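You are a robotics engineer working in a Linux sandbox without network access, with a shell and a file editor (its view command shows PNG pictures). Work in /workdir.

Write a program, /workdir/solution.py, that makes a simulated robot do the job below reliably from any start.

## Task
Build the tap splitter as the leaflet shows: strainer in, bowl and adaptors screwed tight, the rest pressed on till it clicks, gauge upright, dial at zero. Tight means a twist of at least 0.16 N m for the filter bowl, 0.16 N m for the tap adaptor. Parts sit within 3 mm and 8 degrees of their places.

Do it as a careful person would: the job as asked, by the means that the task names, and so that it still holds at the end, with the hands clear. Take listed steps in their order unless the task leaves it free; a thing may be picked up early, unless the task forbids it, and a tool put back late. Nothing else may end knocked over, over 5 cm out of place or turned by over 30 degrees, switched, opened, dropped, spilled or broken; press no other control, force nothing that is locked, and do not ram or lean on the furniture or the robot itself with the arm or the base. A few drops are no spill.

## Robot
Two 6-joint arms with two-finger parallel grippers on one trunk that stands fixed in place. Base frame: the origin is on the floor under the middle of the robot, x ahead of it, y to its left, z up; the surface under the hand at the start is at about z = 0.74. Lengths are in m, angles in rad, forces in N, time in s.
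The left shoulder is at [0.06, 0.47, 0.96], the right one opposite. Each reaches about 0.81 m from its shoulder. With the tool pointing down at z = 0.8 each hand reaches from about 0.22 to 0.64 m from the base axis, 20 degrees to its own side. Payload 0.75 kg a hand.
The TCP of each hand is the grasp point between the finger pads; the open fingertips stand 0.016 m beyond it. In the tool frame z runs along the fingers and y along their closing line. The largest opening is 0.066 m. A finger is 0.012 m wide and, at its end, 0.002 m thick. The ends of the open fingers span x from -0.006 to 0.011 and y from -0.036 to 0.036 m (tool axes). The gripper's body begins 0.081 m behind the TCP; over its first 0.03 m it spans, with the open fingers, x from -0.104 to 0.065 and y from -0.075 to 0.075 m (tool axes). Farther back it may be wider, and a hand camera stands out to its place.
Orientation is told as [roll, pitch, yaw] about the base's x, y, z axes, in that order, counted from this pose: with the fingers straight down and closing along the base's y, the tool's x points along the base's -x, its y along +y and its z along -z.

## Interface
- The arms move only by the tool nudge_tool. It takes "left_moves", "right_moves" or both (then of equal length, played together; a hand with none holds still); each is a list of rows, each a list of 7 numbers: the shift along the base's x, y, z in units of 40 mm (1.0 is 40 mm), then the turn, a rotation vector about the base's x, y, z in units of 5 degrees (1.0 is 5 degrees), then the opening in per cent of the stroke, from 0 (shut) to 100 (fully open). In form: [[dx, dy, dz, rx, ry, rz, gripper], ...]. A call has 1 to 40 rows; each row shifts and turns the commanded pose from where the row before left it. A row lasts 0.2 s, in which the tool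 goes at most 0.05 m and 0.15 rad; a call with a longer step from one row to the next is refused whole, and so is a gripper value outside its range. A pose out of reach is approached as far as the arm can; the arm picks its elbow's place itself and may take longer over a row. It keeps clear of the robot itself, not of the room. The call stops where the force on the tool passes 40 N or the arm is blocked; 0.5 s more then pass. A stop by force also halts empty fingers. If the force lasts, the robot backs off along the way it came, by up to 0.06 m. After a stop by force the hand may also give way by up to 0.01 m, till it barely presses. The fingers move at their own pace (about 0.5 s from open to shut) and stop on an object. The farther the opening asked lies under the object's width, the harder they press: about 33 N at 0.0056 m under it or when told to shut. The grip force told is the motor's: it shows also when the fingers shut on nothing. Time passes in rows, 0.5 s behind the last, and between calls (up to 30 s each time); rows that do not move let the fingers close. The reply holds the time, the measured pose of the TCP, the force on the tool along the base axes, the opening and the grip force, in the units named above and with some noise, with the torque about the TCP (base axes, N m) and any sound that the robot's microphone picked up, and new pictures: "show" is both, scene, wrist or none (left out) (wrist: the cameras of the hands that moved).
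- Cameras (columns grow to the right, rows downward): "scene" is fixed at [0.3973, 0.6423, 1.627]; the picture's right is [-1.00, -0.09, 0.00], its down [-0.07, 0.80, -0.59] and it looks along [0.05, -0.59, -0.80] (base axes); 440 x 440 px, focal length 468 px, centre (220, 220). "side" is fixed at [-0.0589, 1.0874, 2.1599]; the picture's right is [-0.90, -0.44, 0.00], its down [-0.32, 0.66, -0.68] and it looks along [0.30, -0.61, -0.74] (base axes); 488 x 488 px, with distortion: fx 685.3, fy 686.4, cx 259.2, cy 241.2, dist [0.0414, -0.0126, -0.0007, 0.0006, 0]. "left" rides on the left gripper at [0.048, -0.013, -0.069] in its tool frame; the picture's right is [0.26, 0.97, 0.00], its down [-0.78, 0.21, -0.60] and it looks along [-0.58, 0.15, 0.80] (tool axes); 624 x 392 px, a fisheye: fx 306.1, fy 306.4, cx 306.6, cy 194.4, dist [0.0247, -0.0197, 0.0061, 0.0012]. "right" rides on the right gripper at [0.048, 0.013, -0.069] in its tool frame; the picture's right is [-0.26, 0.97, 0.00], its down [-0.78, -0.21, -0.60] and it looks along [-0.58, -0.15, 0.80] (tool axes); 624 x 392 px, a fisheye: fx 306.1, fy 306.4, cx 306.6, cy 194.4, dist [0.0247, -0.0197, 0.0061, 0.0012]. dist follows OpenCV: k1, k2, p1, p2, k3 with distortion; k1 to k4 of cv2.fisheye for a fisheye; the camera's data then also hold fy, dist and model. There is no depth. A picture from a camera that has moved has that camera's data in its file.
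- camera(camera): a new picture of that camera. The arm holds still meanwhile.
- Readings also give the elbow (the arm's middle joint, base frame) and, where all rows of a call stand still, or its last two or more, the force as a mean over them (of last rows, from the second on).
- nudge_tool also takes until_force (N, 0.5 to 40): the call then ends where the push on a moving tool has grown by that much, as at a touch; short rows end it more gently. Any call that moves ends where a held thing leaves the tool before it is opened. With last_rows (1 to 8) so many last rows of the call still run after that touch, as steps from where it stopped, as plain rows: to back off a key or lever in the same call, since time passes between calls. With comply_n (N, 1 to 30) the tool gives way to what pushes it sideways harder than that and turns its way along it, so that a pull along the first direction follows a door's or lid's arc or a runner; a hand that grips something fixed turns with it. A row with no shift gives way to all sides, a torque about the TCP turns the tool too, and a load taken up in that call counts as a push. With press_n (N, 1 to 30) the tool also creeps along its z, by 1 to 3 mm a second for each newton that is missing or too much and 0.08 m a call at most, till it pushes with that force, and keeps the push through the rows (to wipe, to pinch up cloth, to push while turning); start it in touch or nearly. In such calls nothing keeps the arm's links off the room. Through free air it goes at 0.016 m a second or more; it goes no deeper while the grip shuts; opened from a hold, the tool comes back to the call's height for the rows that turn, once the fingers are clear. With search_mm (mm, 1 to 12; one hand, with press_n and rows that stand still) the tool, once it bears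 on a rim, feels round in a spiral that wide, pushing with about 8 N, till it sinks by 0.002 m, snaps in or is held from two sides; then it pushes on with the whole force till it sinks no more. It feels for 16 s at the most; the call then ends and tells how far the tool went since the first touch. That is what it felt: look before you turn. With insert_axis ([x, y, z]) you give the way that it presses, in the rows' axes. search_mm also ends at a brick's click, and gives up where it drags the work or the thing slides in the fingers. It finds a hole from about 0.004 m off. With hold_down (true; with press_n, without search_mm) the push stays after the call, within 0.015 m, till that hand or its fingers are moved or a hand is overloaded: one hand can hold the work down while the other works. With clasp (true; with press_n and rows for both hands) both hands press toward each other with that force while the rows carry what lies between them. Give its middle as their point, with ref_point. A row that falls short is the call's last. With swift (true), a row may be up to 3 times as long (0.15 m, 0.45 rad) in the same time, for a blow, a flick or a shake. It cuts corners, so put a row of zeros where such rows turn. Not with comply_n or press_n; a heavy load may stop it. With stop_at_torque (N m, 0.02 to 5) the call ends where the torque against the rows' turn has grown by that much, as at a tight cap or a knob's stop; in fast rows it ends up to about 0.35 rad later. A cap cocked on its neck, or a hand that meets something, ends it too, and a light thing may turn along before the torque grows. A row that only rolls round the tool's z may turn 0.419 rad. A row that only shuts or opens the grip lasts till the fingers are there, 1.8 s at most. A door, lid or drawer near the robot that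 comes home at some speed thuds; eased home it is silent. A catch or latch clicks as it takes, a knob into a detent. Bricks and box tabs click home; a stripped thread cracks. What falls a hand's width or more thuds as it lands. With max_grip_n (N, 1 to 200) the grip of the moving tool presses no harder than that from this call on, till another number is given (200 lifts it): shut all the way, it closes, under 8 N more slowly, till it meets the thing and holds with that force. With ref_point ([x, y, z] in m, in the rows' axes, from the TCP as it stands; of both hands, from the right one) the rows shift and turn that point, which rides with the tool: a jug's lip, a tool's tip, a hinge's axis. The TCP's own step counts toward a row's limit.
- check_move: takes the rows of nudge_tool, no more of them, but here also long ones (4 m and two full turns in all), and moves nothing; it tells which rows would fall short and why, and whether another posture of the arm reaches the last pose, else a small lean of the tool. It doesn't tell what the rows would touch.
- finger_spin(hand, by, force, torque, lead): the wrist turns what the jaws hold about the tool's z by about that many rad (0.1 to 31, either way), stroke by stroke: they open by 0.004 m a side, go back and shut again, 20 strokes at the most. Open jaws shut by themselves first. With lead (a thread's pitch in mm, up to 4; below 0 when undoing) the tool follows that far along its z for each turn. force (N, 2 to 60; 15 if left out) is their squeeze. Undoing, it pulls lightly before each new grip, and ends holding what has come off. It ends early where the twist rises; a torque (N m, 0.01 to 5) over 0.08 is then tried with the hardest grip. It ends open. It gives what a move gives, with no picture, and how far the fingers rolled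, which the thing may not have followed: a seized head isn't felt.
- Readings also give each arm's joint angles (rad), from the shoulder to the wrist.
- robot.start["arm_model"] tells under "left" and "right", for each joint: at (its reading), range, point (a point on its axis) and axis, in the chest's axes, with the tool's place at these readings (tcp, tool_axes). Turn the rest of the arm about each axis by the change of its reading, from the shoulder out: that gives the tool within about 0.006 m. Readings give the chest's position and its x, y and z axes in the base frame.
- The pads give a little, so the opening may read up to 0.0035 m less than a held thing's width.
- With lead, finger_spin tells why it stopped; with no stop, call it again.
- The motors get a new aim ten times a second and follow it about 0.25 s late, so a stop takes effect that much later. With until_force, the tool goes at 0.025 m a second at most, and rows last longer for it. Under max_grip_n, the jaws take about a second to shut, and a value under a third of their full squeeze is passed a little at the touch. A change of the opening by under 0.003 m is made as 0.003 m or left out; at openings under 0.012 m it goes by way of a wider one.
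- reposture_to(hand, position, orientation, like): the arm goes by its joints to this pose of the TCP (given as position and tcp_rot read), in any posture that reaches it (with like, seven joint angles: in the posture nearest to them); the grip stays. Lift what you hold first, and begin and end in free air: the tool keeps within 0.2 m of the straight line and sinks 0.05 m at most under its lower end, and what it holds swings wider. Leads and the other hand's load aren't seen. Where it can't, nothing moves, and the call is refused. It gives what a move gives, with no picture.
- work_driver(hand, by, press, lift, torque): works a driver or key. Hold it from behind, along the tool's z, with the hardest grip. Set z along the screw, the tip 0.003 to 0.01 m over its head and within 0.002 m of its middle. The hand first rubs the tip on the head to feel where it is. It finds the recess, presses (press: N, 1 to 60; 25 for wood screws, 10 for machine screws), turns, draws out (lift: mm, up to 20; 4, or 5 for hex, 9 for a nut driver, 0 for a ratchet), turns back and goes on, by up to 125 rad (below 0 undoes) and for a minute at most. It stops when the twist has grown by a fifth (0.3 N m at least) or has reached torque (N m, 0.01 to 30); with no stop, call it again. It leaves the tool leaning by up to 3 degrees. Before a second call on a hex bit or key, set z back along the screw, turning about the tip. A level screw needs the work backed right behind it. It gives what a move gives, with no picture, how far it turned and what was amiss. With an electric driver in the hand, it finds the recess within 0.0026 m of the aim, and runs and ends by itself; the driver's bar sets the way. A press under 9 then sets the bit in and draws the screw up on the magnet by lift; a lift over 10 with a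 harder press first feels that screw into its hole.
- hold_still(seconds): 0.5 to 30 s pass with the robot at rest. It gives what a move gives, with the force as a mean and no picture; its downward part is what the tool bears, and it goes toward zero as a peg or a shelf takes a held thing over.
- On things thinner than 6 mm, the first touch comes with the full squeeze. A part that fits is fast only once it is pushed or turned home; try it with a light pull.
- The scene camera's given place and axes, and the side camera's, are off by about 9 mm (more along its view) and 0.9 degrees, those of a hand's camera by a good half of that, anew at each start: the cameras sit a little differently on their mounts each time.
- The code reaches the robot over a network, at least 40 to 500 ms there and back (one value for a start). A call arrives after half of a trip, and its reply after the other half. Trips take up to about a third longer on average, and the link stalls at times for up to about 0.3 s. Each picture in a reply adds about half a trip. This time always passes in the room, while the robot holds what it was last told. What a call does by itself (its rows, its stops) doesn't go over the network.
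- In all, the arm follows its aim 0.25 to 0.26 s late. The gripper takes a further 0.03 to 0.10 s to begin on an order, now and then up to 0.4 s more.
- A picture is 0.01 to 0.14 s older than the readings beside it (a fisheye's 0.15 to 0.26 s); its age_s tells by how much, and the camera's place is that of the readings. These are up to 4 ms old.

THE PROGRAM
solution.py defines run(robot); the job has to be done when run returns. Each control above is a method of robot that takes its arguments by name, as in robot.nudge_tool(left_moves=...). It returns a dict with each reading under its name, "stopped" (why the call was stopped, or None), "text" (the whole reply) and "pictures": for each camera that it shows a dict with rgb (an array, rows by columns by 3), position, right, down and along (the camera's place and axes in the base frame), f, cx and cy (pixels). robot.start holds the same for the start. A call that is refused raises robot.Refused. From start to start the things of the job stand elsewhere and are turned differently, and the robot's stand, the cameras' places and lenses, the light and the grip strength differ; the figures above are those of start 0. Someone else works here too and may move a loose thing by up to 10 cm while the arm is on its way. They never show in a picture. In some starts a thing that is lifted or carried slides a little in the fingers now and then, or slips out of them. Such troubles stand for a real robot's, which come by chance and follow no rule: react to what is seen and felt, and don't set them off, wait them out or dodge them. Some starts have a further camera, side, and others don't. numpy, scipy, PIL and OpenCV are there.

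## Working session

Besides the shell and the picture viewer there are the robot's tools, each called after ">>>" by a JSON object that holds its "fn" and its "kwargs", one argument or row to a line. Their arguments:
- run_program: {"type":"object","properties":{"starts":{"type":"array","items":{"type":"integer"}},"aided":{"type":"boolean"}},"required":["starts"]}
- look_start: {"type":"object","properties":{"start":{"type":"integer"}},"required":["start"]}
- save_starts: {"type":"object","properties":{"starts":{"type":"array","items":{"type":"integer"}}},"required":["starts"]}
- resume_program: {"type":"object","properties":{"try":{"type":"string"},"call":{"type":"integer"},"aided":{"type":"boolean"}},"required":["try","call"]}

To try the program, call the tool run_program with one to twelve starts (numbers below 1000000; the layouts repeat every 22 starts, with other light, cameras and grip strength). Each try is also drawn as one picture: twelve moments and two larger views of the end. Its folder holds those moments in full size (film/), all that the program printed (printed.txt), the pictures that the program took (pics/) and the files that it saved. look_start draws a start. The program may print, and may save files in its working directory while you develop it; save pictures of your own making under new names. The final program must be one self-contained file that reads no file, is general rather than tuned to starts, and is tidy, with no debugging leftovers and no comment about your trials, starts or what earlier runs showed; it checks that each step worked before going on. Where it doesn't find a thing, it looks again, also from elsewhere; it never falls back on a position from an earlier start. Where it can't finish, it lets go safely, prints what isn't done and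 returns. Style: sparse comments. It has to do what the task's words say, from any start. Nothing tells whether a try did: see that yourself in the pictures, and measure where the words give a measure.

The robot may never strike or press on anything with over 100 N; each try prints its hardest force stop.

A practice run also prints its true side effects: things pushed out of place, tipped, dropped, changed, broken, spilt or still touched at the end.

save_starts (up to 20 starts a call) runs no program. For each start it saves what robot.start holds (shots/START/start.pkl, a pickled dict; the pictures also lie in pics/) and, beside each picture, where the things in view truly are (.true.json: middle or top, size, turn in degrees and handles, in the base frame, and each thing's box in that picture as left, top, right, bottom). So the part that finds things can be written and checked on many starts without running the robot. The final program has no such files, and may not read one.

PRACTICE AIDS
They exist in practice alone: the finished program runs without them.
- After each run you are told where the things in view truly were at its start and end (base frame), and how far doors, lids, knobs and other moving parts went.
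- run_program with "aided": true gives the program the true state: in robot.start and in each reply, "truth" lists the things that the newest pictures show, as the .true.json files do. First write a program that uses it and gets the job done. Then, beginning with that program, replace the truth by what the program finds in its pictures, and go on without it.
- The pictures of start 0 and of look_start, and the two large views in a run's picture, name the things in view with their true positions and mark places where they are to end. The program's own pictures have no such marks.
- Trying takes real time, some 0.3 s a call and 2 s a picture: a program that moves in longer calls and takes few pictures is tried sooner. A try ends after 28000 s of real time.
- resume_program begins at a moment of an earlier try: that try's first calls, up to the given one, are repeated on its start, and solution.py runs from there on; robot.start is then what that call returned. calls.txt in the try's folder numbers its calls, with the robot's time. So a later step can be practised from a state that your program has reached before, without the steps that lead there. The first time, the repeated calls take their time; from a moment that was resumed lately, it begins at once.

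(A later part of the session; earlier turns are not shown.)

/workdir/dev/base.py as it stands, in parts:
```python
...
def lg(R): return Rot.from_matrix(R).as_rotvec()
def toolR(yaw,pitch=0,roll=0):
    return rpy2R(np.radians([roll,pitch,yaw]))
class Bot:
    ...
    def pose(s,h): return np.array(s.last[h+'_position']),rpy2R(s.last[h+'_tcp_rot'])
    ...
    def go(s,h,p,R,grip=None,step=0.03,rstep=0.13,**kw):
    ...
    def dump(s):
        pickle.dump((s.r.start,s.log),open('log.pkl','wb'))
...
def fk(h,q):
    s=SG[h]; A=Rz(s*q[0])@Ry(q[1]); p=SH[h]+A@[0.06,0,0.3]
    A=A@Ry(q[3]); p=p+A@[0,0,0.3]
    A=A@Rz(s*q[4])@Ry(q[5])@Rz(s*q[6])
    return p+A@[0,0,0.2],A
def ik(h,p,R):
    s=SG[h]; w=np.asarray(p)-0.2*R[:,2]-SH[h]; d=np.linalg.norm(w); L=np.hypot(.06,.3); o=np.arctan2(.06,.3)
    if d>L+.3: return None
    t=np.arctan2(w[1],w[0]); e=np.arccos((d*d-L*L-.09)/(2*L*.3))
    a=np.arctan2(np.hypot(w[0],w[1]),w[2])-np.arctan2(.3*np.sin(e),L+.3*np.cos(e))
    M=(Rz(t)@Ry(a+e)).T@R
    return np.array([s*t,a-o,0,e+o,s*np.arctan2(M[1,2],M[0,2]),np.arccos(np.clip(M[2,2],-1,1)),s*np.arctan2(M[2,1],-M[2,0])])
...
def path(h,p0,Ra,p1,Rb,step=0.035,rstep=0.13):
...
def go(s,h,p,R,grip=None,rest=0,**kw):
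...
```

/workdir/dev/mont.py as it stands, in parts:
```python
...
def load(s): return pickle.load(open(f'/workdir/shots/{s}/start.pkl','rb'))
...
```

View /workdir/start0/pics/000_scene.png

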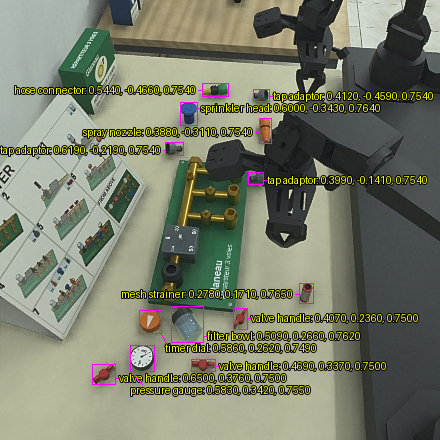

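```bash
cd /workdir; cat dev/e3.py; cat runs/007_start0/calls.txt | head -20; ls runs/007_start0; python3 - <<'E'
import sys; sys.path.insert(0,'dev')
from base import *
st,log=pickle.load(open('runs/007_start0/log.pkl','rb'))
print(log[0][1]['text']); print(log[0][1].keys())
print(st['arm_model']['left'])
E
sed -n 1,40p runs/007_start0/printed.txt
```

```text
def leanR(yaw,lean=0,az=0):
    # the hand leans back from azimuth az: the fingers point toward az
    a=np.radians(az); return rv(np.radians(lean)*np.array([np.sin(a),-np.cos(a),0]))@toolR(yaw)
HULL=np.array([[0,.036,.016],[0,-.036,.016],[-.11,.075,-.08],[-.11,-.075,-.08],[.07,.075,-.08],[.07,-.075,-.08],[-.13,0,-.11]])
def run(robot):
    b=Bot(robot); rng=np.random.default_rng(1)
    A=np.array([0.744,0.31,0.74]); B=np.array([0.66,-0.112,0.74]); u=(B-A)/np.linalg.norm(B-A)
    back=np.array([-u[1],u[0],0]); up=back*np.sin(0.35)+np.array([0,0,np.cos(0.35)]); n=np.cross(u,up)
    try:
        b.go('right',[0.3,-0.4,1.0],toolR(0))
        for h in ('left','right'):
            s=-SG[h]
            b.go(h,[0.33,0.5*s,0.86],toolR(0 if h=='left' else -10))
            for g in (100,75,50,25,0):
                b.go(h,*b.cmd[h],grip=g); b.go(h,*b.cmd[h]); b.cam(h); print(b.log[-2][1][h+'_opening'])
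            b.go(h,[0.33,0.4*s,0.98],toolR(0),grip=100)
            poses=[]
            while len(poses)<26:
                T=np.array([rng.uniform(.44,.56),rng.uniform(-0.03,0.19) if h=='left' else rng.uniform(-.17,.05),0.78])
                yaw=rng.uniform(-130,70)*s; R=leanR(yaw,rng.uniform(0,40),rng.uniform(-180,180))
                p=lookpose(h,T,rng.uniform(.13,.24),R,(0,-0.1)); pts=p+HULL@R.T
                q=ik(h,p,R)
                if reach(h,p,R)>0.595 or ((pts-A)@n).min()<0.03 or pts[:,2].min()<0.84 or abs(q[6])>2.7 or not 0.4<q[5]<2.1: continue
                poses.append((yaw,p,R))
            poses.sort(key=lambda x:x[0]*s)
            b.go(h,poses[0][1]+[0,0,.05],toolR(poses[0][0]/2))
            for yaw,p,R in poses:
                b.go(h,p,R); b.go(h,p,R); b.cam(h)
            b.go(h,[0.3,0.4*s,1.0],toolR(0))
    finally:
        b.dump()
1 5.2 s nudge_tool
2 7.6 s nudge_tool
3 7.6 s camera
4 10.5 s nudge_tool
5 10.6 s camera
6 13.2 s nudge_tool
7 13.3 s camera
8 15.9 s nudge_tool
9 16.0 s camera
10 18.6 s nudge_tool
11 18.7 s camera
12 26.1 s nudge_tool
13 26.2 s camera
14 28.8 s nudge_tool
15 28.9 s camera
16 33.1 s nudge_tool
17 33.2 s camera
18 35.6 s nudge_tool
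19 40.2 s nudge_tool
20 46.2 s nudge_tool
calls.txt
film
film.png
log.pkl
pics
printed.txt
solution.py
time_s: 5.2
left_position: [0.3544, 0.2242, 1.0674]
left_tcp_rot: [0.007, 0.005, 0.0]
left_contact_force: [2.3, -3.0, 3.6]
left_mean force: [3.48, -3.17, 3.47]
left_ft_torque: [0.19, 0.24, 0.02]
left_opening: 0.066
left_grip_force: 0.0
left_joint angles: [0.696, 0.087, 0.0, 1.438, 0.0, 1.625, 0.696]
left_elbow: [0.1261, 0.4148, 1.2539]
right_position: [0.3191, -0.0151, 1.0054]
right_tcp_rot: [0.028, -1.016, 1.564]
right_contact_force: [2.6, 0.4, 6.5]
right_mean force: [1.92, 1.02, 4.76]
right_ft_torque: [-0.06, 0.15, 0.28]
right_opening: 0.066
right_grip_force: 0.1
right_joint angles: [0.826, 0.202, 0.0, 1.822, 1.234, 0.679, -1.606]
right_elbow: [0.14, -0.3829, 1.2419]
right joints allow a turn about the tool's z of: [4.538, -1.396]
chest position: [-0.0001, 0.0002, 0.96]
chest axes: [[1.0, 0.0, 0.0], [0.0, 1.0, 0.0], [0.0, 0.0, 1.0]]
dict_keys(['stopped', 'text', 'time_s', 'left_position', 'left_tcp_rot', 'left_contact_force', 'left_mean force', 'left_ft_torque', 'left_opening', 'left_grip_force', 'left_joint angles', 'left_elbow', 'right_position', 'right_tcp_rot', 'right_contact_force', 'right_mean force', 'right_ft_torque', 'right_opening', 'right_grip_force', 'right_joint angles', 'right_elbow', "right joints allow a turn about the tool's z of", 'chest position', 'chest axes', 'truth', 'pictures'])
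{'at': [0.69708, 0.08762, 0.0, 1.4385, -0.0007, 1.62612, 0.69656], 'range': [[-3.05433, 3.05433], [-1.81514, 1.22173], [0.0, 0.0], [0.03491, 3.10669], [-3.05433, 3.05433], [-1.8326, 2.19911], [-3.05433, 3.05433]], 'point': [[0.06, 0.47, -0.048], [0.06, 0.47, 0.0], [0.06, 0.47, 0.0], [0.1256, 0.4151, 0.2936], [0.2788, 0.2868, 0.3025], [0.3554, 0.2227, 0.307], [0.3546, 0.2235, 0.2023]], 'axis': [[0.0, 0.0, -1.0], [0.6419, 0.7668, 0.0], [0.0, 0.0, 0.0], [0.6419, 0.7668, 0.0], [-0.766, 0.6413, -0.0446], [0.6419, 0.7668, 0.0007], [0.0079, -0.0075, 0.9999]], 'slides': [False, False, False, False, False, False, False], 'tcp': [0.3539, 0.2242, 0.1073], 'tool_axes': [[-1.0, -0.0004, 0.0071], [-0.0004, 1.0, 0.0075], [-0.0071, 0.0075, -0.9999]]}
right go [ 0.3188 -0.0133  1.0001] err mm [ 0.3 -1.8  5.3] deg [0.2 0.8 1. ] F [2.6, 0.4, 6.5] t 5.2 None
left go [0.33 0.1  0.94] err mm [-4.2  4.9  0.9] deg [ 0.5  0.2 -0. ] F [-8.0, 11.7, -2.4] t 7.6 None
left go [0.33 0.1  0.94] err mm [-3.7  2.9  1.1] deg [-0.3  0.3  0.1] F [-9.2, 11.8, -3.4] t 10.5 None
left go [0.33 0.1  0.94] err mm [-2.4  3.   1.5] deg [-0.   1.3  0.4] F [-9.6, 12.1, -3.5] t 13.2 None
left go [0.33 0.1  0.94] err mm [-1.5  3.1  0.9] deg [0.7 1.5 0.5] F [-8.9, 12.9, -3.7] t 15.9 None
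left go [0.33 0.1  0.94] err mm [-1.   2.9  1.2] deg [1.5 1.3 0.5] F [-8.5, 11.8, -2.8] t 18.6 None
left go [0.33 0.1  0.94] err mm [-2.3  3.2 -7.9] deg [ 1.7  0.2 -0.1] F [-4.7, 6.2, -5.5] t 26.1 None
left go [0.33 0.1  0.94] err mm [-1.7  3.2 -4.8] deg [ 2.   0.1 -0.1] F [-4.7, 7.4, -3.4] t 28.8 None
left go [0.33 0.1  0.94] err mm [-1.7  0.5 -7.9] deg [0.9 0.1 0.5] F [4.5, -6.9, 0.1] t 33.1 None
left go [0.33 0.4  0.98] err mm [-0.5 -3.4 -0.5] deg [-0.2  0.1  0. ] F [10.9, -4.5, 0.7] t 35.6 None
right go [ 0.3 -0.4  1. ] err mm [3.2 0.4 3.3] deg [0.9 0.3 0.5] F [8.6, 3.1, 1.6] t 40.2 None
mesh strainer0.278 7
left go [0.3176 0.2847 0.9488] err mm [-4.8  2.5  1.7] deg [1.5 1.4 0.6] F [-7.4, 6.2, -0.8] t 46.2 None
left go [0.3053 0.1694 0.8176] err mm [-5.3  4.6  1.4] deg [1.8 1.2 0. ] F [-6.5, 9.3, 2.9] t 48.6 None
left go [0.3121 0.1778 0.8707] err mm [ -8.5   4.2 -12.9] deg [ 2.6  2.6 -0.8] F [-0.9, 0.3, -7.9] t 50.5 None
left go [0.3189 0.1862 0.8239] err mm [-3.2 -1.4  4.6] deg [ 0.8  0.8 -0.4] F [1.9, -2.0, 5.3] t 52.1 None
left go [0.2963 0.1748 0.8694] err mm [-3.4  3.1 -0.5] deg [-0.6  1.4  0.4] F [-6.9, 12.7, 1.1] t 55.6 None
left go [0.2737 0.1634 0.8149] err mm [-0.9  0.8  3.3] deg [-0.7  0.8  0.4] F [2.5, -2.6, 5.2] t 57.2 None
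left go [0.2655 0.1895 0.8699] err mm [-3.9  2.1 -6.8] deg [ 0.8  1.6 -0.4] F [7.4, -9.7, -2.9] t 59.7 None
left go [0.2574 0.2156 0.8249] err mm [-1.3 -2.6  4.9] deg [-0.8  0.3 -0.1] F [0.8, -2.5, 6.2] t 61.3 None
left go [0.262  0.191  0.8713] err mm [-2.4  3.3  1.1] deg [-0.4 -0.5  0.1] F [-6.3, 9.3, 0.3] t 64.4 None
left go [0.2666 0.1663 0.8178] err mm [-3.1  6.5  2. ] deg [ 0.2 -0.3  0. ] F [-5.6, 6.9, 3.0] t 66.0 None
left go [0.2502 0.1566 0.8703] err mm [-1.7  1.  -8. ] deg [ 1.3  0.1 -0.1] F [5.2, -10.9, -3.0] t 68.5 None
left go [0.2339 0.147  0.8228] err mm [-0.6  0.5  4.7] deg [-0.3 -0.8  0. ] F [0.9, -2.3, 5.3] t 70.1 None
left go [0.2584 0.1391 0.8702] err mm [-5.1  1.4  0.9] deg [ 1.2 -0.6 -0.5] F [-7.1, 11.4, -0.7] t 73.4 None
left go [0.2829 0.1313 0.8176] err mm [-8.5  3.3  1.9] deg [ 1.6 -0.   0. ] F [-6.5, 10.1, 3.3] t 75.0 None
left go [0.36 0.4  0.95] err mm [-7.7 -0.9 -7.3] deg [0.1 1.2 0.2] F [1.4, -1.1, -8.4] t 78.5 None
filter bowl0.509 7
left go [0.4462 0.3447 0.9378] err mm [-6.   1.5  0.3] deg [0.4 1.5 0.6] F [-11.8, 4.2, -1.8] t 83.5 None
left go [0.5325 0.2894 0.8257] err mm [-7.7  2.8 -0.9] deg [0.8 2.  0.1] F [-15.2, 6.1, 2.5] t 85.6 None
left go [0.5304 0.2941 0.8721] err mm [-11.1   1.3 -22.3] deg [ 1.   3.9 -0.6] F [-1.6, -0.5, -7.2] t 87.2 None
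left go [0.5283 0.2989 0.8185] err mm [-4.8 -1.7  4.4] deg [ 0.1  1.2 -0.3] F [3.8, -2.0, 5.4] t 88.8 None
left go [0.5177 0.2791 0.8672] err mm [-4.8  1.7 -0.7] deg [-0.9  1.   0.2] F [-21.0, 11.8, -0.3] t 92.3 None
left go [0.5071 0.2594 0.8158] err mm [-3.   0.8  3.9] deg [-0.7  0.4  0.3] F [5.2, -1.8, 3.6] t 94.1 None
left go [0.4802 0.2768 0.8683] err mm [ -7.4  -0.1 -13.3] deg [ 0.2  1.8 -0.4] F [12.2, -5.1, -3.7] t 97.4 None
left go [0.4533 0.2941 0.8209] err mm [-8.3 -1.  -2.1] deg [-0.5  0.6 -0.2] F [8.0, -3.4, -0.2] t 99.1 None
left go [0.4711 0.2734 0.8836] err mm [-5.8  1.6 -0.4] deg [-0.  -0.5  0. ] F [-13.6, 6.1, -1.2] t 101.8 None
left go [0.489  0.2527 0.8463] err mm [-9.  2. -1.] deg [0.2 0.2 0.3] F [-12.8, 6.5, 0.8] t 103.4 None
left go [0.5008 0.2409 0.8997] err mm [ -6.1   0.5 -15.7] deg [ 1.9  1.7 -0.2] F [16.6, -7.7, -1.0] t 106.5 None
left go [0.5127 0.229  0.8531] err mm [-8.   1.4  1.2] deg [ 1.2  0.4 -0.1] F [-12.9, 6.8, 1.7] t 108.1 None
```

```bash
cd /workdir; cat > dev/e5.py <<'E'
def run(robot):
    b=Bot(robot); h='left'; L=[]
    def step(tag,seq,**kw):
        p0,Ra=b.cmd[h]; rows=[]
        for q,Q in seq:
            rows.append(list((q-p0)/0.04)+list(np.degrees(lg(Q@Ra.T))/5)+[100]); p0,Ra=q,Q
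        r=robot.nudge_tool(left_moves=rows,**kw); b.last=r; b.cmd[h]=(p0,Ra)
        L.append((tag,p0,Ra,{k:v for k,v in r.items() if k.startswith('left') or k=='time_s'}))
    try:
        for n,(P,R) in enumerate([(np.array([0.40,0.30,0.88]),toolR(0)),(np.array([0.554,0.168,0.88]),toolR(-30))]):
            b.go(h,P+[0,0,.04],R); b.go(h,P,R)
            for ax in range(3):
                for d in list(range(2,14,2))+list(range(10,-14,-2))+list(range(-10,2,2)):
                    step(('lin',n,ax),[(P+np.eye(3)[ax]*d*.001*(.7 if ax<2 else 1.5),R)])
            for k,off in enumerate(([0,0,.04],[0,0,-.04],[-.04,0.02,0],[0.02,.04,0])):
                b.go(h,P+off,R); b.go(h,P,R)
                for it in range(7):
                    p,Q=b.pose(h); c,C=b.cmd[h]
                    step(('int',n,k),[(c+P-p,R@Q.T@C)])
    finally:
        pickle.dump(L,open('log.pkl','wb'))
E
cat dev/base.py dev/e5.py > solution.py
```

```text
(no output)
```

>>> {"fn": "run_program", "kwargs": {
  "starts": [0]
}}

```text
start 0: the program ran to its end; ended at 181 s after 220 calls; force stops 0; side effects: none; picture: runs/008_start0/film.png
truly, at the start (base frame, m): mesh strainer middle [0.278, 0.171, 0.765], turned -138.0 degrees; filter bowl middle [0.509, 0.266, 0.762], turned 129.0 degrees; tap adaptor middle [0.399, -0.141, 0.754], turned 8.0 degrees; tap adaptor middle [0.619, -0.219, 0.754], turned -152.0 degrees; tap adaptor middle [0.412, -0.459, 0.754], turned -61.0 degrees; valve handle middle [0.65, 0.376, 0.75], turned -132.0 degrees; valve handle middle [0.407, 0.236, 0.75], turned -118.0 degrees; valve handle middle [0.469, 0.337, 0.75], turned -176.0 degrees; timer dial middle [0.586, 0.262, 0.749], turned -3.0 degrees; pressure gauge middle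 [0.583, 0.342, 0.755], turned -9.0 degrees; hose connector middle [0.544, -0.466, 0.754], turned 16.0 degrees; sprinkler head middle [0.6, -0.343, 0.764], turned -8.0 degrees; spray nozzle middle [0.388, -0.311, 0.754], turned 97.0 degrees
truly, at the end (base frame, m): mesh strainer middle [0.278, 0.171, 0.765], turned -138.0 degrees; filter bowl middle [0.509, 0.266, 0.762], turned 129.0 degrees; tap adaptor middle [0.399, -0.141, 0.754], turned 8.0 degrees; tap adaptor middle [0.619, -0.219, 0.754], turned -152.0 degrees; tap adaptor middle [0.412, -0.459, 0.754], turned -61.0 degrees; valve handle middle [0.65, 0.376, 0.75], turned -132.0 degrees; valve handle middle [0.407, 0.236, 0.75], turned -118.0 degrees; valve handle middle [0.469, 0.337, 0.75], turned -176.0 degrees; timer dial middle [0.586, 0.262, 0.749], turned -3.0 degrees; pressure gauge middle [0.583, 0.342, 0.755], turned -9.0 degrees; hose connector middle [0.544, -0.466, 0.754], turned 16.0 degrees; sprinkler head middle [0.6, -0.343, 0.764], turned -8.0 degrees; spray nozzle middle [0.388, -0.311, 0.754], turned 97.0 degrees; leaflet middle [0.802, 0.095, 0.873], turned -101.0 degrees
left go [0.4  0.3  0.92] err mm [-0.9 -2.5  8.7] deg [-0.2 -0.6 -0. ] F [1.2, -2.1, 5.1] t 1.6 None
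left go [0.4  0.3  0.88] err mm [-1.2 -1.2  8. ] deg [-0.3 -0.6 -0. ] F [3.0, -2.1, 5.7] t 2.6 None
left go [0.4  0.3  0.92] err mm [ -5.6   3.  -11.5] deg [ 0.7  1.4 -0. ] F [-0.8, -0.6, -7.6] t 60.5 None
left go [0.4  0.3  0.88] err mm [0.2 0.3 8.1] deg [-0.4 -0.8 -0. ] F [2.0, -2.5, 4.7] t 61.5 None
left go [0.4  0.3  0.84] err mm [-1.1 -0.1  6.3] deg [-0.5 -0.8 -0. ] F [2.0, -1.2, 5.0] t 68.0 None
left go [0.4  0.3  0.88] err mm [ -7.8   3.  -12.6] deg [ 0.5  1.4 -0. ] F [-1.2, 0.0, -7.7] t 69.0 None
left go [0.36 0.32 0.88] err mm [-2.7  0.4 -3.2] deg [ 0.4  1.  -0. ] F [11.0, -5.1, -2.5] t 75.5 None
left go [0.4  0.3  0.88] err mm [-6.1  1.8  2.8] deg [-0.2 -0.2 -0. ] F [-9.9, 5.3, -1.0] t 76.5 None
left go [0.42 0.34 0.88] err mm [-2.4 -1.4 -1.3] deg [-0.2  0.  -0.2] F [6.4, -1.9, -0.5] t 83.1 None
left go [0.4  0.3  0.88] err mm [-1.5  3.5 -3.9] deg [ 0.1  0.5 -0. ] F [9.4, -4.1, -0.5] t 84.1 None
left go [0.5534 0.1684 0.9198] err mm [-2.   3.5 -0.8] deg [-0.5  0.3  0.5] F [-23.0, 15.3, -4.4] t 91.6 None
left go [0.554 0.168 0.88 ] err mm [-2.3  2.5  1. ] deg [-0.6  0.2  0.4] F [8.5, -4.6, 4.9] t 92.6 None
left go [0.5534 0.1684 0.9198] err mm [ -4.5   2.2 -21.3] deg [ 0.5  1.9 -0. ] F [-8.8, 4.9, -5.8] t 150.9 None
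left go [0.554 0.168 0.88 ] err mm [ -3.1   1.6 -10.8] deg [0.  1.2 0.1] F [16.6, -10.1, 2.1] t 151.9 None
left go [0.554 0.168 0.84 ] err mm [-1.8  0.1  3.7] deg [-0.8 -0.2  0.1] F [5.0, -3.3, 4.5] t 159.1 None
left go [0.554 0.168 0.88 ] err mm [ -6.2   2.5 -19.1] deg [0.3 1.7 0. ] F [-9.8, 5.8, -4.7] t 160.1 None
left go [0.514 0.188 0.88 ] err mm [ -2.7   2.7 -18.2] deg [0.7 2.1 0.1] F [19.7, -12.1, -1.0] t 166.7 None
left go [0.554 0.168 0.88 ] err mm [-4.8  1.1 -1.3] deg [-0.5  0.4 -0. ] F [-22.6, 12.8, -2.4] t 167.7 None
left go [0.574 0.208 0.88 ] err mm [ -4.   -1.  -11.1] deg [0.  1.2 0.2] F [18.1, -9.5, 2.3] t 174.1 None
left go [0.554 0.168 0.88 ] err mm [-2.6  3.7 -9. ] deg [-0.1  1.1  0.1] F [-16.0, 10.5, -3.4] t 175.1 None
```

```bash
cd /workdir; python3 - <<'E'
import sys; sys.path.insert(0,'dev')
from base import *
np.set_printoptions(precision=1,suppress=True,linewidth=170)
L=pickle.load(open('runs/008_start0/log.pkl','rb'))
Ps=[np.array([0.40,0.30,0.88]),np.array([0.554,0.168,0.88])]
for tag,p,R,r in L:
    if tag in (('lin',1,2),('lin',1,0),('int',1,0),('int',1,1),('int',1,2),('int',0,1),('int',0,3)):
        q=ik('left',p,R); qm=np.array(r['left_joint angles']); q0=ik('left',Ps[tag[1]],toolR(-30*tag[1]))
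        ix=[0,1,3,4,5,6]
        print(tag,(p-Ps[tag[1]])*1e3,(r['left_position']-Ps[tag[1]])*1e3,'qc',((q-q0)*1e3)[[0,1,3,5]] if q is not None else None,'e',((qm-q)*1e3)[ix] if q is not None else None,np.array(r['left_contact_force']))
E
```

```text
('int', 0, 1) [ 7.8 -3.  12.6] [ 0.1 -0.5 -0.1] qc [ -0.5 -12.5 -30.1  16.2] e [-0.2 18.5 23.9  6.6 -9.7 -6.1] [-2.2  0.1 -7.8]
('int', 0, 1) [ 7.7 -2.5 12.7] [ 1.1 -0.8  1.3] qc [ -0.3 -16.1 -25.2  10.4] e [-0.3 22.1 12.   9.3  0.2 -9.6] [-0.4 -0.2 -7.4]
('int', 0, 1) [ 6.6 -1.7 11.4] [ 3.4 -0.5  3.3] qc [  0.  -19.8 -14.6  -0. ] e [ -2.7  15.8   8.5   8.5  -5.5 -11.1] [12.5 -4.6 -1.6]
('int', 0, 1) [ 3.2 -1.2  8.1] [2.2 0.2 3.4] qc [  2.4 -13.8 -11.    7.9] e [-5.1  9.8  4.9  5.5 -8.3 -5. ] [ 7.7 -4.6 -2. ]
('int', 0, 1) [ 1.  -1.4  4.7] [-0.8 -0.1  2. ] qc [ 5.2 -7.8 -6.7  7.4] e [-2.8  3.9  7.5  4.9 -5.9 -0.5] [ 9.3 -3.8  0.4]
('int', 0, 1) [ 1.8 -1.3  2.7] [-0.9 -0.1  1.9] qc [ 3.  -0.6 -9.7  6.7] e [-0.7 -3.4 10.6  2.7 -5.2  3.8] [ 3.3 -2.  -1.9]
('int', 0, 1) [ 2.7 -1.2  0.8] [-0.9 -0.1  1.9] qc [  0.8   6.9 -13.4   6.5] e [  1.5 -10.8  14.2   0.6  -5.    5.1] [-0.9  1.8  0.4]
('int', 0, 3) [ 1.5 -3.5  3.9] [-3.7  1.5 -3.9] qc [ 7.6 -3.6 -9.9  4.6] e [ -7.3   9.6  17.8   5.7  -5.  -11.7] [-2.7  2.2 -6.3]
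('int', 0, 3) [ 5.2 -5.   7.8] [-2.3  1.  -3.2] qc [  8.7  -6.6 -20.3   4.2] e [ -8.3  12.7  25.2   5.1  -4.7 -10. ] [-0.5  1.7 -5.6]
('int', 0, 3) [ 7.5 -6.  11. ] [-0.7 -0.2 -1.5] qc [  8.  -10.6 -26.7   4.2] e [-5.7 16.6 25.5  4.6 -4.6 -5.1] [-0.1  0.8 -5.1]
('int', 0, 3) [ 8.2 -5.8 12.5] [ 1.4 -1.3  0.1] qc [  6.  -13.7 -27.6   4.3] e [-3.7 19.8 19.5  2.9 -4.7 -0.3] [-1.7  1.  -7.3]
('int', 0, 3) [ 6.8 -4.5 12.4] [ 2.4 -1.7  3.8] qc [  3.9 -17.3 -22.    4.9] e [-1.5 14.4 13.9  1.1 -5.4  2.7] [ 8.7 -2.3 -3. ]
('int', 0, 3) [ 4.4 -2.8  8.6] [ 2.1 -1.6  3.6] qc [  1.3 -12.6 -14.6   4.8] e [ 1.   9.6  6.5 -2.2 -5.3  3.9] [11.5 -4.8 -1.8]
('int', 0, 3) [ 2.3 -1.2  5. ] [ 0.3 -2.1  2.8] qc [-0.6 -7.4 -8.6  5.2] e [ 1.   4.4  4.4  5.3 -3.6 -4.4] [ 6.8 -5.1 -1.3]
('lin', 1, 0) [1.4 0.  0. ] [-2.4  2.1  0.5] qc [ -1.3   9.3 -18.    8.7] e [ -2.5 -31.3  62.1  10.  -30.4   0.1] [-17.1  10.5  -1.3]
('lin', 1, 0) [2.8 0.  0. ] [-0.7  1.4 -0.7] qc [ -2.5  19.1 -36.9  17.8] e [ -1.2 -26.1  55.   10.  -29.5   1.4] [-24.2  14.2  -3.2]
('lin', 1, 0) [4.2 0.  0. ] [ 0.5  0.6 -1. ] qc [ -3.8  29.3 -56.7  27.4] e [  0.  -25.2  55.8  10.  -28.1   1.6] [-24.2  14.5  -2.6]
('lin', 1, 0) [5.6 0.  0. ] [ 1.2  0.6 -1.3] qc [ -5.   40.  -77.5  37.5] e [ -0.7 -31.   66.6  10.  -33.2   0.9] [-24.3  13.7  -3.3]
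('lin', 1, 0) [7. 0. 0.] [ 3.1  0.8 -1.8] qc [ -6.2  51.4 -99.7  48.3] e [ -1.5 -30.3  65.8  10.  -35.    0.1] [-23.9  14.   -3.5]
('lin', 1, 0) [8.4 0.  0. ] [ 3.9  0.2 -1. ] qc [  -7.5   63.5 -123.4   59.9] e [ -0.2 -35.5  73.5  10.  -38.6   1.4] [-25.   13.3  -2.5]
('lin', 1, 0) [7. 0. 0.] [ 4.4  0.8 -1.3] qc [ -6.2  51.4 -99.7  48.3] e [ -3.5 -19.3  46.8  10.  -25.   -1.9] [-8.1  5.3  0.5]
('lin', 1, 0) [5.6 0.  0. ] [ 3.6  1.6 -3.6] qc [ -5.   40.  -77.5  37.5] e [ -4.7 -10.   32.6  10.  -17.2  -3.1] [11.9 -7.1  3.4]
('lin', 1, 0) [4.2 0.  0. ] [ 2.3  2.3 -8.1] qc [ -3.8  29.3 -56.7  27.4] e [ -6.    0.8  29.8  10.  -16.1  -4.4] [15.3 -8.4  2.2]
('lin', 1, 0) [2.8 0.  0. ] [  1.1   2.8 -11.6] qc [ -2.5  19.1 -36.9  17.8] e [ -7.2   8.9  22.   10.  -11.5  -5.6] [ 18.3 -10.8   2. ]
('lin', 1, 0) [1.4 0.  0. ] [ -2.    4.4 -19.6] qc [ -1.3   9.3 -18.    8.7] e [ -6.5  18.7  33.1  10.  -16.4  -6.9] [ 23.9 -13.    0.8]
('lin', 1, 0) [0. 0. 0.] [ -3.3   4.6 -23.1] qc [0. 0. 0. 0.] e [ -7.7  26.   27.1  10.  -16.7  -8.1] [ 26.4 -15.   -1.4]
('lin', 1, 0) [-1.4  0.   0. ] [ -4.8   4.  -24.2] qc [ 1.3 -9.  17.3 -8.3] e [ -5.   32.   19.8  10.  -13.4  -5.4] [ 26.4 -14.9   0.2]
('lin', 1, 0) [-2.8  0.   0. ] [ -6.1   4.8 -24.6] qc [  2.5 -17.7  34.  -16.4] e [ -6.2  31.7  23.1  10.  -14.3  -6.6] [ 25.8 -15.1  -0.1]
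('lin', 1, 0) [-4.2  0.   0. ] [ -8.    4.8 -23.8] qc [  3.8 -26.   50.1 -24.1] e [ -7.5  28.1  28.9  10.  -17.6  -7.9] [ 26.4 -15.5  -2. ]
('lin', 1, 0) [-5.6  0.   0. ] [ -9.6   4.1 -23.2] qc [  5.1 -34.2  65.7 -31.6] e [ -5.8  27.2  27.3  10.  -17.1  -6.2] [ 26.2 -15.7  -0.4]
('lin', 1, 0) [-7.  0.  0.] [-10.9   4.7 -23.8] qc [  6.4 -42.1  80.9 -38.8] e [ -7.1  28.1  28.2  10.  -16.9  -7.5] [ 26.1 -15.3  -0.9]
('lin', 1, 0) [-8.4  0.   0. ] [-12.5   4.9 -23.9] qc [  7.7 -49.8  95.6 -45.8] e [ -6.4  27.8  30.5  10.  -17.9  -6.8] [ 23.2 -13.7  -2.4]
('lin', 1, 0) [-7.  0.  0.] [-12.6   4.6 -23.9] qc [  6.4 -42.1  80.9 -38.8] e [ -5.1  20.1  45.2  10.  -24.9  -5.5] [ 8.6 -4.7 -3.9]
('lin', 1, 0) [-5.6  0.   0. ] [-10.9   3.4 -19.5] qc [  5.1 -34.2  65.7 -31.6] e [ -3.8  12.2  45.3  10.  -25.1  -4.2] [-9.2  5.4 -4.7]
('lin', 1, 0) [-4.2  0.   0. ] [-10.    3.  -17.8] qc [  3.8 -26.   50.1 -24.1] e [ -2.5   4.1  53.9  10.  -29.6  -2.9] [-10.8   7.   -5. ]
('lin', 1, 0) [-2.8  0.   0. ] [ -8.3   1.8 -12.9] qc [  2.5 -17.7  34.  -16.4] e [ -1.2  -3.3  52.1  10.  -28.3  -1.6] [-14.8   8.5  -4.8]
('lin', 1, 0) [-1.4  0.   0. ] [-6.6  0.6 -8.5] qc [ 1.3 -9.  17.3 -8.3] e [  0.  -12.   53.8  10.  -29.4  -0.4] [-19.7  11.   -3.8]
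('lin', 1, 0) [0. 0. 0.] [-4.6  1.2 -4.4] qc [0. 0. 0. 0.] e [ -0.7 -21.   57.1  10.  -28.7  -1.1] [-21.2  12.4  -3. ]
('lin', 1, 2) [0. 0. 3.] [ -3.8   0.6 -11.5] qc [ 0.  -0.3 -9.4  9.7] e [ -0.7   7.3  38.5  10.  -26.4  -1.1] [ 16.6 -11.3   1.6]
('lin', 1, 2) [0. 0. 6.] [ -4.    0.7 -11.5] qc [  0.   -0.4 -19.3  19.6] e [ -0.7   7.4  48.3  10.  -34.3  -1.1] [ 9.  -6.4 -1.6]
('lin', 1, 2) [0. 0. 9.] [ -5.5   1.9 -10.5] qc [  0.   -0.2 -29.6  29.8] e [ -0.7   7.3  52.6  10.  -30.5  -1.1] [-9.7  6.1 -5.2]
('lin', 1, 2) [ 0.  0. 12.] [-4.9  2.1 -6.8] qc [  0.    0.2 -40.4  40.2] e [ -2.7   6.8  50.5  10.  -26.9  -1.1] [-11.1   6.1  -4.9]
('lin', 1, 2) [ 0.  0. 15.] [-4.8  1.6 -3.3] qc [  0.    0.9 -51.7  50.8] e [ -2.7   8.1  48.8  10.  -27.5  -1.1] [-11.6   5.9  -5.7]
('lin', 1, 2) [ 0.  0. 18.] [-4.5  1.9 -0.2] qc [  0.    1.9 -63.7  61.8] e [ -2.7   7.1  50.8  10.  -27.5  -1.1] [-10.4   5.5  -4.8]
('lin', 1, 2) [ 0.  0. 15.] [-4.3  1.8 -0.3] qc [  0.    0.9 -51.7  50.8] e [ -2.7   6.1  38.8  10.  -18.5  -1.1] [11.7 -8.   0.3]
('lin', 1, 2) [ 0.  0. 12.] [-3.1  1.  -0.9] qc [  0.    0.2 -40.4  40.2] e [ -2.7   6.8  30.5  10.  -16.9  -1.1] [ 19.  -11.3   2.3]
('lin', 1, 2) [0. 0. 9.] [-2.9  0.7 -2.4] qc [  0.   -0.2 -29.6  29.8] e [ -2.7   7.3  25.6  10.  -15.5  -1.1] [ 16.2 -11.5   2.7]
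('lin', 1, 2) [0. 0. 6.] [-3.5  1.3 -6.7] qc [  0.   -0.4 -19.3  19.6] e [ -2.7   7.4  30.3  10.  -17.3  -1.1] [ 17.3 -11.4   1.5]
('lin', 1, 2) [0. 0. 3.] [ -3.5   1.3 -10. ] qc [ 0.  -0.3 -9.4  9.7] e [ -2.7   7.3  32.5  10.  -19.4  -1.1] [ 18.1 -10.8   2.5]
('lin', 1, 2) [0. 0. 0.] [ -3.9   1.1 -12.9] qc [0. 0. 0. 0.] e [ -2.7   5.   34.1  10.  -18.7  -1.1] [17.6 -9.5  1.6]
('lin', 1, 2) [ 0.  0. -3.] [ -3.2   1.1 -13.8] qc [ 0.   0.5  9.  -9.5] e [ -2.7   4.5  27.1  10.  -16.2  -1.1] [ 16.  -10.1   1.7]
('lin', 1, 2) [ 0.  0. -6.] [ -3.2   1.1 -16.4] qc [  0.    1.2  17.6 -18.9] e [ -2.7   3.8  28.5  10.  -16.9  -1.1] [15.3 -8.6  2. ]
('lin', 1, 2) [ 0.  0. -9.] [ -2.7   0.8 -16.7] qc [  0.    2.2  25.9 -28. ] e [ -2.7   2.9  20.2  10.  -11.7  -1.1] [ 8.8 -5.3  2.5]
('lin', 1, 2) [  0.   0. -12.] [ -2.7   0.7 -20.2] qc [  0.    3.2  33.8 -37. ] e [ -2.7   1.8  26.3  10.  -16.7  -1.1] [14.1 -9.   3.2]
('lin', 1, 2) [  0.   0. -15.] [ -3.3   1.2 -23.2] qc [  0.    4.5  41.3 -45.8] e [ -2.7   0.5  29.8  10.  -15.9  -1.1] [13.  -9.3  2.7]
('lin', 1, 2) [  0.   0. -18.] [ -4.2   1.7 -28. ] qc [  0.    6.   48.6 -54.5] e [ -2.7  -1.9  39.5  10.  -23.2  -1.1] [14.4 -7.8  1.7]
('lin', 1, 2) [  0.   0. -15.] [ -4.6   2.  -28.1] qc [  0.    4.5  41.3 -45.8] e [ -2.7   0.5  44.8  10.  -28.9  -1.1] [-8.6  4.  -3.4]
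('lin', 1, 2) [  0.   0. -12.] [ -5.3   2.5 -28.1] qc [  0.    3.2  33.8 -37. ] e [ -2.7   1.8  52.3  10.  -31.7  -1.1] [-7.5  3.2 -3.2]
('lin', 1, 2) [ 0.  0. -9.] [ -5.2   2.9 -25.2] qc [  0.    2.2  25.9 -28. ] e [ -2.7   2.9  50.2  10.  -27.7  -2.1] [-12.7   7.6  -4.7]
('lin', 1, 2) [ 0.  0. -6.] [ -5.    2.5 -22.5] qc [  0.    1.2  17.6 -18.9] e [ -2.7   3.8  49.5  10.  -27.9  -2.1] [-12.4   7.3  -4.7]
('lin', 1, 2) [ 0.  0. -3.] [ -5.3   2.9 -21.2] qc [ 0.   0.5  9.  -9.5] e [ -2.7   4.5  51.1  10.  -28.2  -2.1] [-11.4   6.   -4.3]
('lin', 1, 2) [0. 0. 0.] [ -5.    2.7 -17. ] qc [0. 0. 0. 0.] e [ -2.7   5.   46.1  10.  -25.7  -2.1] [-11.8   7.9  -5. ]
('int', 1, 0) [ 3.1 -1.6 10.8] [-1.5  1.7 -7.1] qc [  3.2  -2.2 -31.6  15.1] e [ -5.9   9.2  42.7  13.5 -21.8  -3.5] [ 2.9 -1.4 -2.1]
('int', 1, 0) [ 4.6 -3.3 17.9] [ 1.3 -0.4  3.4] qc [  5.5  -2.4 -54.7  26.5] e [ -6.2  11.4  29.8  11.9 -12.2  -1. ] [12.4 -7.   1.6]
('int', 1, 0) [ 3.3 -2.9 14.5] [-0.5  0.  -6.5] qc [  5.3 -11.1 -26.7   9.1] e [ -4.   18.1  36.8   8.8 -20.8  -1.5] [ 24.  -14.8   1.5]
('int', 1, 0) [ 3.8 -2.9 21. ] [-1.7  1.  -6.2] qc [  3.9 -14.4 -41.9  22.5] e [ -2.6  21.4  52.    5.9 -27.2  -1.4] [ 7.7 -3.5 -3.1]
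('int', 1, 0) [ 5.5 -3.9 27.2] [ 1.2 -1.5  4.4] qc [  2.9 -12.1 -66.7  35. ] e [ -1.6  21.1  37.8   6.2 -18.7  -1.9] [-9.   5.4 -7.1]
('int', 1, 0) [ 4.3 -2.4 22.8] [-0.5 -1.5 -1.7] qc [  1.8 -20.9 -35.3  17.3] e [ -0.5  27.9  31.4   9.2 -18.   -3.3] [ 26.3 -16.8   1.2]
('int', 1, 0) [ 4.8 -0.9 24.5] [ 0.4 -0.4 -0.8] qc [  0.1 -23.1 -36.6  21. ] e [ -0.9  27.2  35.7  12.1 -23.7  -2.9] [ 23.7 -13.9  -0.9]
('int', 1, 1) [ 6.2 -2.5 19.1] [ 1.4 -0.7  4.9] qc [  1.8  11.9 -86.5  46.8] e [ -4.5  -4.9  59.5  13.8 -28.5  -2.7] [-15.5   8.9  -4.5]
('int', 1, 1) [ 4.8 -1.8 14.2] [ 1.1 -0.4  1.6] qc [  3.    3.3 -53.4  26.5] e [ -5.7   1.8  40.5  16.6 -22.2  -3.5] [ 17.7 -10.5   2.6]
('int', 1, 1) [ 3.7 -1.4 12.6] [0.8 1.2 1.8] qc [  4.4   1.7 -45.2  24.9] e [ -5.1   3.3  28.3  13.5 -11.6  -4.2] [-17.6  10.2  -5.3]
('int', 1, 1) [ 2.9 -2.6 10.8] [0.5 0.5 2. ] qc [  5.5  -2.5 -30.9  12.8] e [-6.2  7.5 16.  10.6 -1.5 -5. ] [ 1.4 -1.1  0. ]
('int', 1, 1) [ 2.4 -3.1  8.8] [ 1.   0.4 -0.9] qc [  6.   -4.1 -21.2   4.6] e [-6.7  9.2 17.3  8.6 -5.3 -5. ] [16.6 -8.7  3.2]
('int', 1, 1) [ 1.4 -3.5  9.7] [-0.8  0.7 -5. ] qc [  6.8  -6.1 -20.4   7.8] e [ -5.5  10.1  30.5   6.6 -17.5  -5.2] [ 18.7 -11.5   2.8]
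('int', 1, 1) [ 2.2 -4.2 14.7] [0.  0.  1.1] qc [  6.5  -5.1 -39.   20.3] e [-5.2 10.1 24.1  4.7 -9.  -5.2] [-15.6   9.3  -4.7]
('int', 1, 2) [ 4.8 -1.1  1.3] [ 0.5 -0.4 -0.2] qc [  1.1  36.  -74.1  36.3] e [ -1.8 -20.   47.2  14.1 -20.1  -3.4] [-24.1  14.6  -2.9]
('int', 1, 2) [ 4.3 -0.7  1.5] [ 0.9 -0.2  0.1] qc [  2.   25.2 -53.7  23.9] e [-2.7 -7.2 21.8 16.1 -3.6 -4.8] [-24.3  14.1  -3. ]
('int', 1, 2) [ 3.4 -0.5  1.4] [ 0.9  1.2 -5.7] qc [  3.3  12.9 -29.6   9.1] e [-4.   3.1 21.6 11.2 -8.8 -6.7] [14.8 -8.   3.2]
('int', 1, 2) [ 2.5 -1.7  7.1] [-0.5  1.7 -9.8] qc [  4.2   3.6 -30.5  14.2] e [ -4.9  12.4  34.6   8.4 -18.9  -7.9] [ 20.6 -12.7   2.3]
('int', 1, 2) [ 3.  -3.4 16.9] [-1.4  1.4 -8.5] qc [  5.3  -7.2 -42.1  22.6] e [ -6.   23.3  41.2   5.8 -20.3  -7.5] [ 1.8  0.1 -4.9]
('int', 1, 2) [ 4.4 -4.8 25.4] [ 0.5 -1.7  0.4] qc [  4.9 -17.  -51.2  24.4] e [-3.6 35.1 19.3 10.3 -6.1 -7.6] [-4.9  3.9 -6.5]
('int', 1, 2) [ 3.9 -3.1 25. ] [ 0.2 -1.3  0.8] qc [  4.6 -34.4 -16.3   3.1] e [-3.3 38.5  8.4 13.4 -2.8 -6.7] [ 27.2 -16.8   1.1]
```

```bash
cd /workdir; cat > dev/an5.py <<'E'
import sys; sys.path.insert(0,'/workdir/dev')
from base import *
np.set_printoptions(precision=2,suppress=True,linewidth=170)
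ix=[0,1,3,4,5,6]
def J(h,q):
    p,R=fk(h,q); out=[]
    for i in ix:
        d=np.array(q,float); d[i]+=1e-6; p2,R2=fk(h,d); out.append(np.r_[p2-p,lg(R2@R.T)]/1e-6)
    return np.array(out).T
if __name__=='__main__':
  L=pickle.load(open('/workdir/runs/008_start0/log.pkl','rb'))
  for n in (0,1):
    E=[];T=[]
    for tag,p,R,r in L:
        if tag[1]!=n: continue
        q=ik('left',p,R); qm=np.array(r['left_joint angles'])
        if q is None: continue
        E.append((q-qm)[ix]); T.append(J('left',qm).T@np.r_[r['left_contact_force'],r['left_ft_torque']])
        if n==0 and tag[0]=='lin' and tag[2]!=1: print(tag,((p-[.4,.3,.88])*1e3).round(1),(E[-1]*1e3).round(1),T[-1])
    E=np.array(E);T=np.array(T); A=np.c_[E,np.ones(len(E))]
    K=np.linalg.lstsq(A,T,rcond=None)[0]; print(K.T); print((A@K-T).std(0),T.std(0),T.min(0),T.max(0))
E
python3 dev/an5.py
```

```text
('lin', 0, 0) [1.4 0.  0. ] [-6.  18.5 -6.1 -0.  -4.8 -4. ] [ 0.03 -1.25 -0.08 -0.06  0.66 -0.01]
('lin', 0, 0) [2.8 0.  0. ] [ -3.6  22.  -11.3  -0.   -0.   -2.6] [ 0.28 -1.11 -0.48  0.06  0.43 -0.01]
('lin', 0, 0) [4.2 0.  0. ] [ -4.2  20.5 -14.6  -0.    1.7  -2.2] [ 0.13  0.63  3.15  0.01  1.75 -0.  ]
('lin', 0, 0) [5.6 0.  0. ] [ -5.9  20.  -19.9  -0.    3.5  -3.9] [0.21 1.12 4.49 0.06 2.4  0.01]
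('lin', 0, 0) [7. 0. 0.] [ -3.5  20.5 -22.2  -0.    5.3  -1.5] [ 0.39  0.91  4.05  0.09  2.19 -0.04]
('lin', 0, 0) [8.4 0.  0. ] [ -3.   22.1 -22.6  -0.    7.1  -0. ] [ 0.35  1.21  4.82  0.09  2.37 -0.02]
('lin', 0, 0) [7. 0. 0.] [ -1.5  16.5 -17.2  -0.    5.3   1.5] [ 0.34  0.61  3.48  0.05  1.93 -0.04]
('lin', 0, 0) [5.6 0.  0. ] [  1.1  13.  -11.9  -0.    3.5   3.1] [-0.05 -0.12  0.7  -0.14  0.57 -0.04]
('lin', 0, 0) [4.2 0.  0. ] [ 2.8  9.5 -6.6 -0.   1.7  4.8] [ 0.05 -1.27 -1.31 -0.1  -0.18 -0.06]
('lin', 0, 0) [2.8 0.  0. ] [ 3.4  6.  -2.3 -0.  -0.   6.4] [-0.68 -1.16 -2.86 -0.44 -1.12 -0.07]
('lin', 0, 0) [1.4 0.  0. ] [ 3.   2.5 -4.1 -0.   2.2  6. ] [-0.11 -1.2  -3.   -0.2  -1.19 -0.08]
('lin', 0, 0) [0. 0. 0.] [ 2.6 -1.  -7.8 -0.   3.5  6.6] [-0.17 -0.4  -2.78 -0.18 -1.4  -0.04]
('lin', 0, 0) [-1.4  0.   0. ] [ 2.3 -4.5 -6.6 -0.   1.7  4.3] [-0.11 -0.39 -3.18 -0.19 -1.62 -0.07]
('lin', 0, 0) [-2.8  0.   0. ] [ 4.  -8.  -4.4 -0.   2.   6. ] [-0.54 -0.4  -3.6  -0.37 -1.92 -0.05]
('lin', 0, 0) [-4.2  0.   0. ] [  4.6 -11.5  -6.2  -0.    2.3   5.6] [ 0.24 -0.07 -3.68 -0.06 -2.1  -0.09]
('lin', 0, 0) [-5.6  0.   0. ] [  4.3 -15.   -8.   -0.    1.7   6.3] [-0.35  0.09 -3.84 -0.27 -2.28 -0.04]
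('lin', 0, 0) [-7.  0.  0.] [  6.  -14.5  -4.9  -0.   -0.    8. ] [-0.13 -0.03 -4.06 -0.16 -2.45 -0.08]
('lin', 0, 0) [-8.4  0.   0. ] [  5.7 -17.   -2.8  -0.   -1.7   9.7] [-0.43  0.15 -3.9  -0.3  -2.33 -0.07]
('lin', 0, 0) [-7.  0.  0.] [  4.  -13.5  -7.9  -0.   -0.    8. ] [-0.21  0.44 -2.75 -0.18 -1.95 -0.02]
('lin', 0, 0) [-5.6  0.   0. ] [  2.3 -10.  -13.   -0.    1.7   6.3] [-0.05  1.12 -1.17 -0.09 -1.26  0.01]
('lin', 0, 0) [-4.2  0.   0. ] [  0.6  -6.5 -18.2  -0.    3.3   4.6] [ 0.13  0.8  -0.54 -0.03 -0.62 -0.05]
('lin', 0, 0) [-2.8  0.   0. ] [ -1.   -3.  -22.4  -0.    5.    3. ] [ 0.39  1.91  2.61  0.1   0.8  -0.02]
('lin', 0, 0) [-1.4  0.   0. ] [ -0.7   0.5 -27.6  -0.    6.7   1.3] [ 0.05  2.35  3.18 -0.01  0.9   0.  ]
('lin', 0, 0) [0. 0. 0.] [ -2.4   4.  -21.8  -0.    8.5  -0.4] [0.54 1.68 3.36 0.18 1.18 0.02]
('lin', 0, 2) [0. 0. 3.] [-2.4 -1.2 -8.8 -2.  10.7 -0.4] [ 0.8  -0.33 -2.17  0.3  -1.48 -0.01]
('lin', 0, 2) [0. 0. 6.] [ -2.4  -6.4 -13.   -2.    7.9  -0.4] [ 0.37  1.05 -0.04  0.14 -0.75  0.03]
('lin', 0, 2) [0. 0. 9.] [ -0.4 -11.4 -17.2  -2.   12.1   0.6] [ 0.06  1.29 -0.33 -0.03 -1.07 -0.01]
('lin', 0, 2) [ 0.  0. 12.] [ -0.4 -16.4 -21.4  -2.   11.4   0.6] [ 0.29  2.29  1.79  0.16 -0.1   0.06]
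('lin', 0, 2) [ 0.  0. 15.] [ -0.4 -17.2 -19.8  -2.    9.7   0.6] [ 0.2   2.62  1.99  0.01 -0.16 -0.03]
('lin', 0, 2) [ 0.  0. 18.] [ -0.4 -17.  -19.3  -2.    7.    0.6] [ 0.39  2.75  1.96  0.12 -0.23 -0.01]
('lin', 0, 2) [ 0.  0. 15.] [ -0.4 -12.2 -14.8  -2.   -2.3   0.6] [-0.34  1.53  0.13 -0.25 -0.34 -0.03]
('lin', 0, 2) [ 0.  0. 12.] [ -0.4  -7.4 -10.4  -2.   -1.6   0.6] [ 0.04  0.6  -1.08 -0.03 -0.74 -0.01]
('lin', 0, 2) [0. 0. 9.] [-0.4 -2.4 -6.2 -2.  -1.9  0.6] [ 0.49 -0.8  -3.48  0.15 -1.65 -0.02]
('lin', 0, 2) [0. 0. 6.] [-0.4  2.6 -6.  -2.  -0.1  0.6] [ 0.23 -1.03 -3.24  0.02 -1.43 -0.01]
('lin', 0, 2) [0. 0. 3.] [-0.4  7.8 -2.8 -2.  -1.3  0.6] [ 0.31 -1.37 -2.59  0.08 -0.84 -0.01]
('lin', 0, 2) [0. 0. 0.] [-0.4 13.  -4.8 -2.  -1.5  0.6] [-0.13 -1.41 -2.25 -0.11 -0.58 -0.02]
('lin', 0, 2) [ 0.  0. -3.] [-0.4 18.2 -1.9 -2.  -0.7  0.6] [-0.13 -2.26 -2.46 -0.12 -0.34 -0.01]
('lin', 0, 2) [ 0.  0. -6.] [ 0.6 21.6 -5.1 -2.  -0.9  2.6] [ 0.26 -2.1  -2.15  0.11 -0.24  0.03]
('lin', 0, 2) [ 0.  0. -9.] [ 0.6 22.1 -5.4 -2.  -1.1  2.6] [ 0.34 -1.81 -1.93  0.08 -0.24 -0.03]
('lin', 0, 2) [  0.   0. -12.] [ 0.6 20.6 -4.8 -2.  -1.2  2.6] [ 0.28 -2.24 -2.1   0.09 -0.17  0.01]
('lin', 0, 2) [  0.   0. -15.] [ 0.6 21.2 -7.3 -2.   1.7  2.6] [ 0.06 -2.04 -2.28 -0.09 -0.34 -0.03]
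('lin', 0, 2) [  0.   0. -18.] [ 0.6 19.8 -4.8 -2.   1.6  2.6] [-0.34 -1.72 -2.09 -0.26 -0.36 -0.07]
('lin', 0, 2) [  0.   0. -15.] [  0.6  14.2 -10.3  -2.   10.7   2.6] [ 0.21 -1.07 -0.77  0.01 -0.2  -0.04]
('lin', 0, 2) [  0.   0. -12.] [  0.6   8.6 -13.8  -2.    8.8   2.6] [ 0.14  0.38  0.98 -0.09  0.22 -0.09]
('lin', 0, 2) [ 0.  0. -9.] [  0.6   3.1 -17.4  -2.    8.9   2.6] [-0.21  1.43  1.83 -0.15  0.34 -0.03]
('lin', 0, 2) [ 0.  0. -6.] [  0.6  -2.4 -19.1  -2.    8.1   2.6] [ 0.07  1.9   2.91 -0.08  0.79 -0.04]
('lin', 0, 2) [ 0.  0. -3.] [  0.6  -7.8 -21.9  -2.    8.3   2.6] [-0.03  2.47  3.05 -0.09  0.64 -0.04]
('lin', 0, 2) [0. 0. 0.] [  0.6 -13.  -21.8  -2.    8.5   2.6] [-0.17  2.4   2.01 -0.16 -0.01 -0.03]
[[ -82.91   -0.56    3.5   -17.      7.39   14.84    0.04]
 [ -35.59  -51.09 -165.8     2.4   -30.62   25.11   -1.59]
 [ -55.02   53.45 -375.32  -53.25  -93.76   20.82   -4.75]
 [ -31.82   -0.92    1.8   -30.      4.69   -5.44   -0.05]
 [  -1.73   57.1  -165.14  -32.5   -81.69   -9.64   -2.16]
 [  -0.18   -0.48   -0.07   -9.44    0.22   -6.53   -0.02]]
[0.24 0.35 0.87 0.11 0.38 0.03] [0.31 1.26 2.58 0.15 1.25 0.04] [-0.8  -2.26 -4.06 -0.44 -2.45 -0.09] [0.8  2.84 4.82 0.3  2.4  0.11]
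[[ -55.8     0.47    1.6   -24.94    5.37  -33.78    0.01]
 [-170.18  -22.42 -396.07  -25.26 -403.12  227.79   -7.  ]
 [-251.     59.82 -529.51  -29.58 -581.58  332.63   -8.84]
 [ -14.24   -0.63   -1.94  -31.69   -4.63  -20.13   -0.24]
 [-179.3    85.88 -376.75  -19.33 -440.86  240.82   -5.88]
 [  -5.01   -0.1     1.19   -3.43    2.11   -5.57   -0.  ]]
[0.31 1.82 2.6  0.11 1.9  0.02] [0.38 2.91 4.65 0.15 3.74 0.03] [-0.73 -3.2  -6.62 -0.36 -6.1  -0.09] [0.99 4.61 6.6  0.29 5.45 0.07]
```

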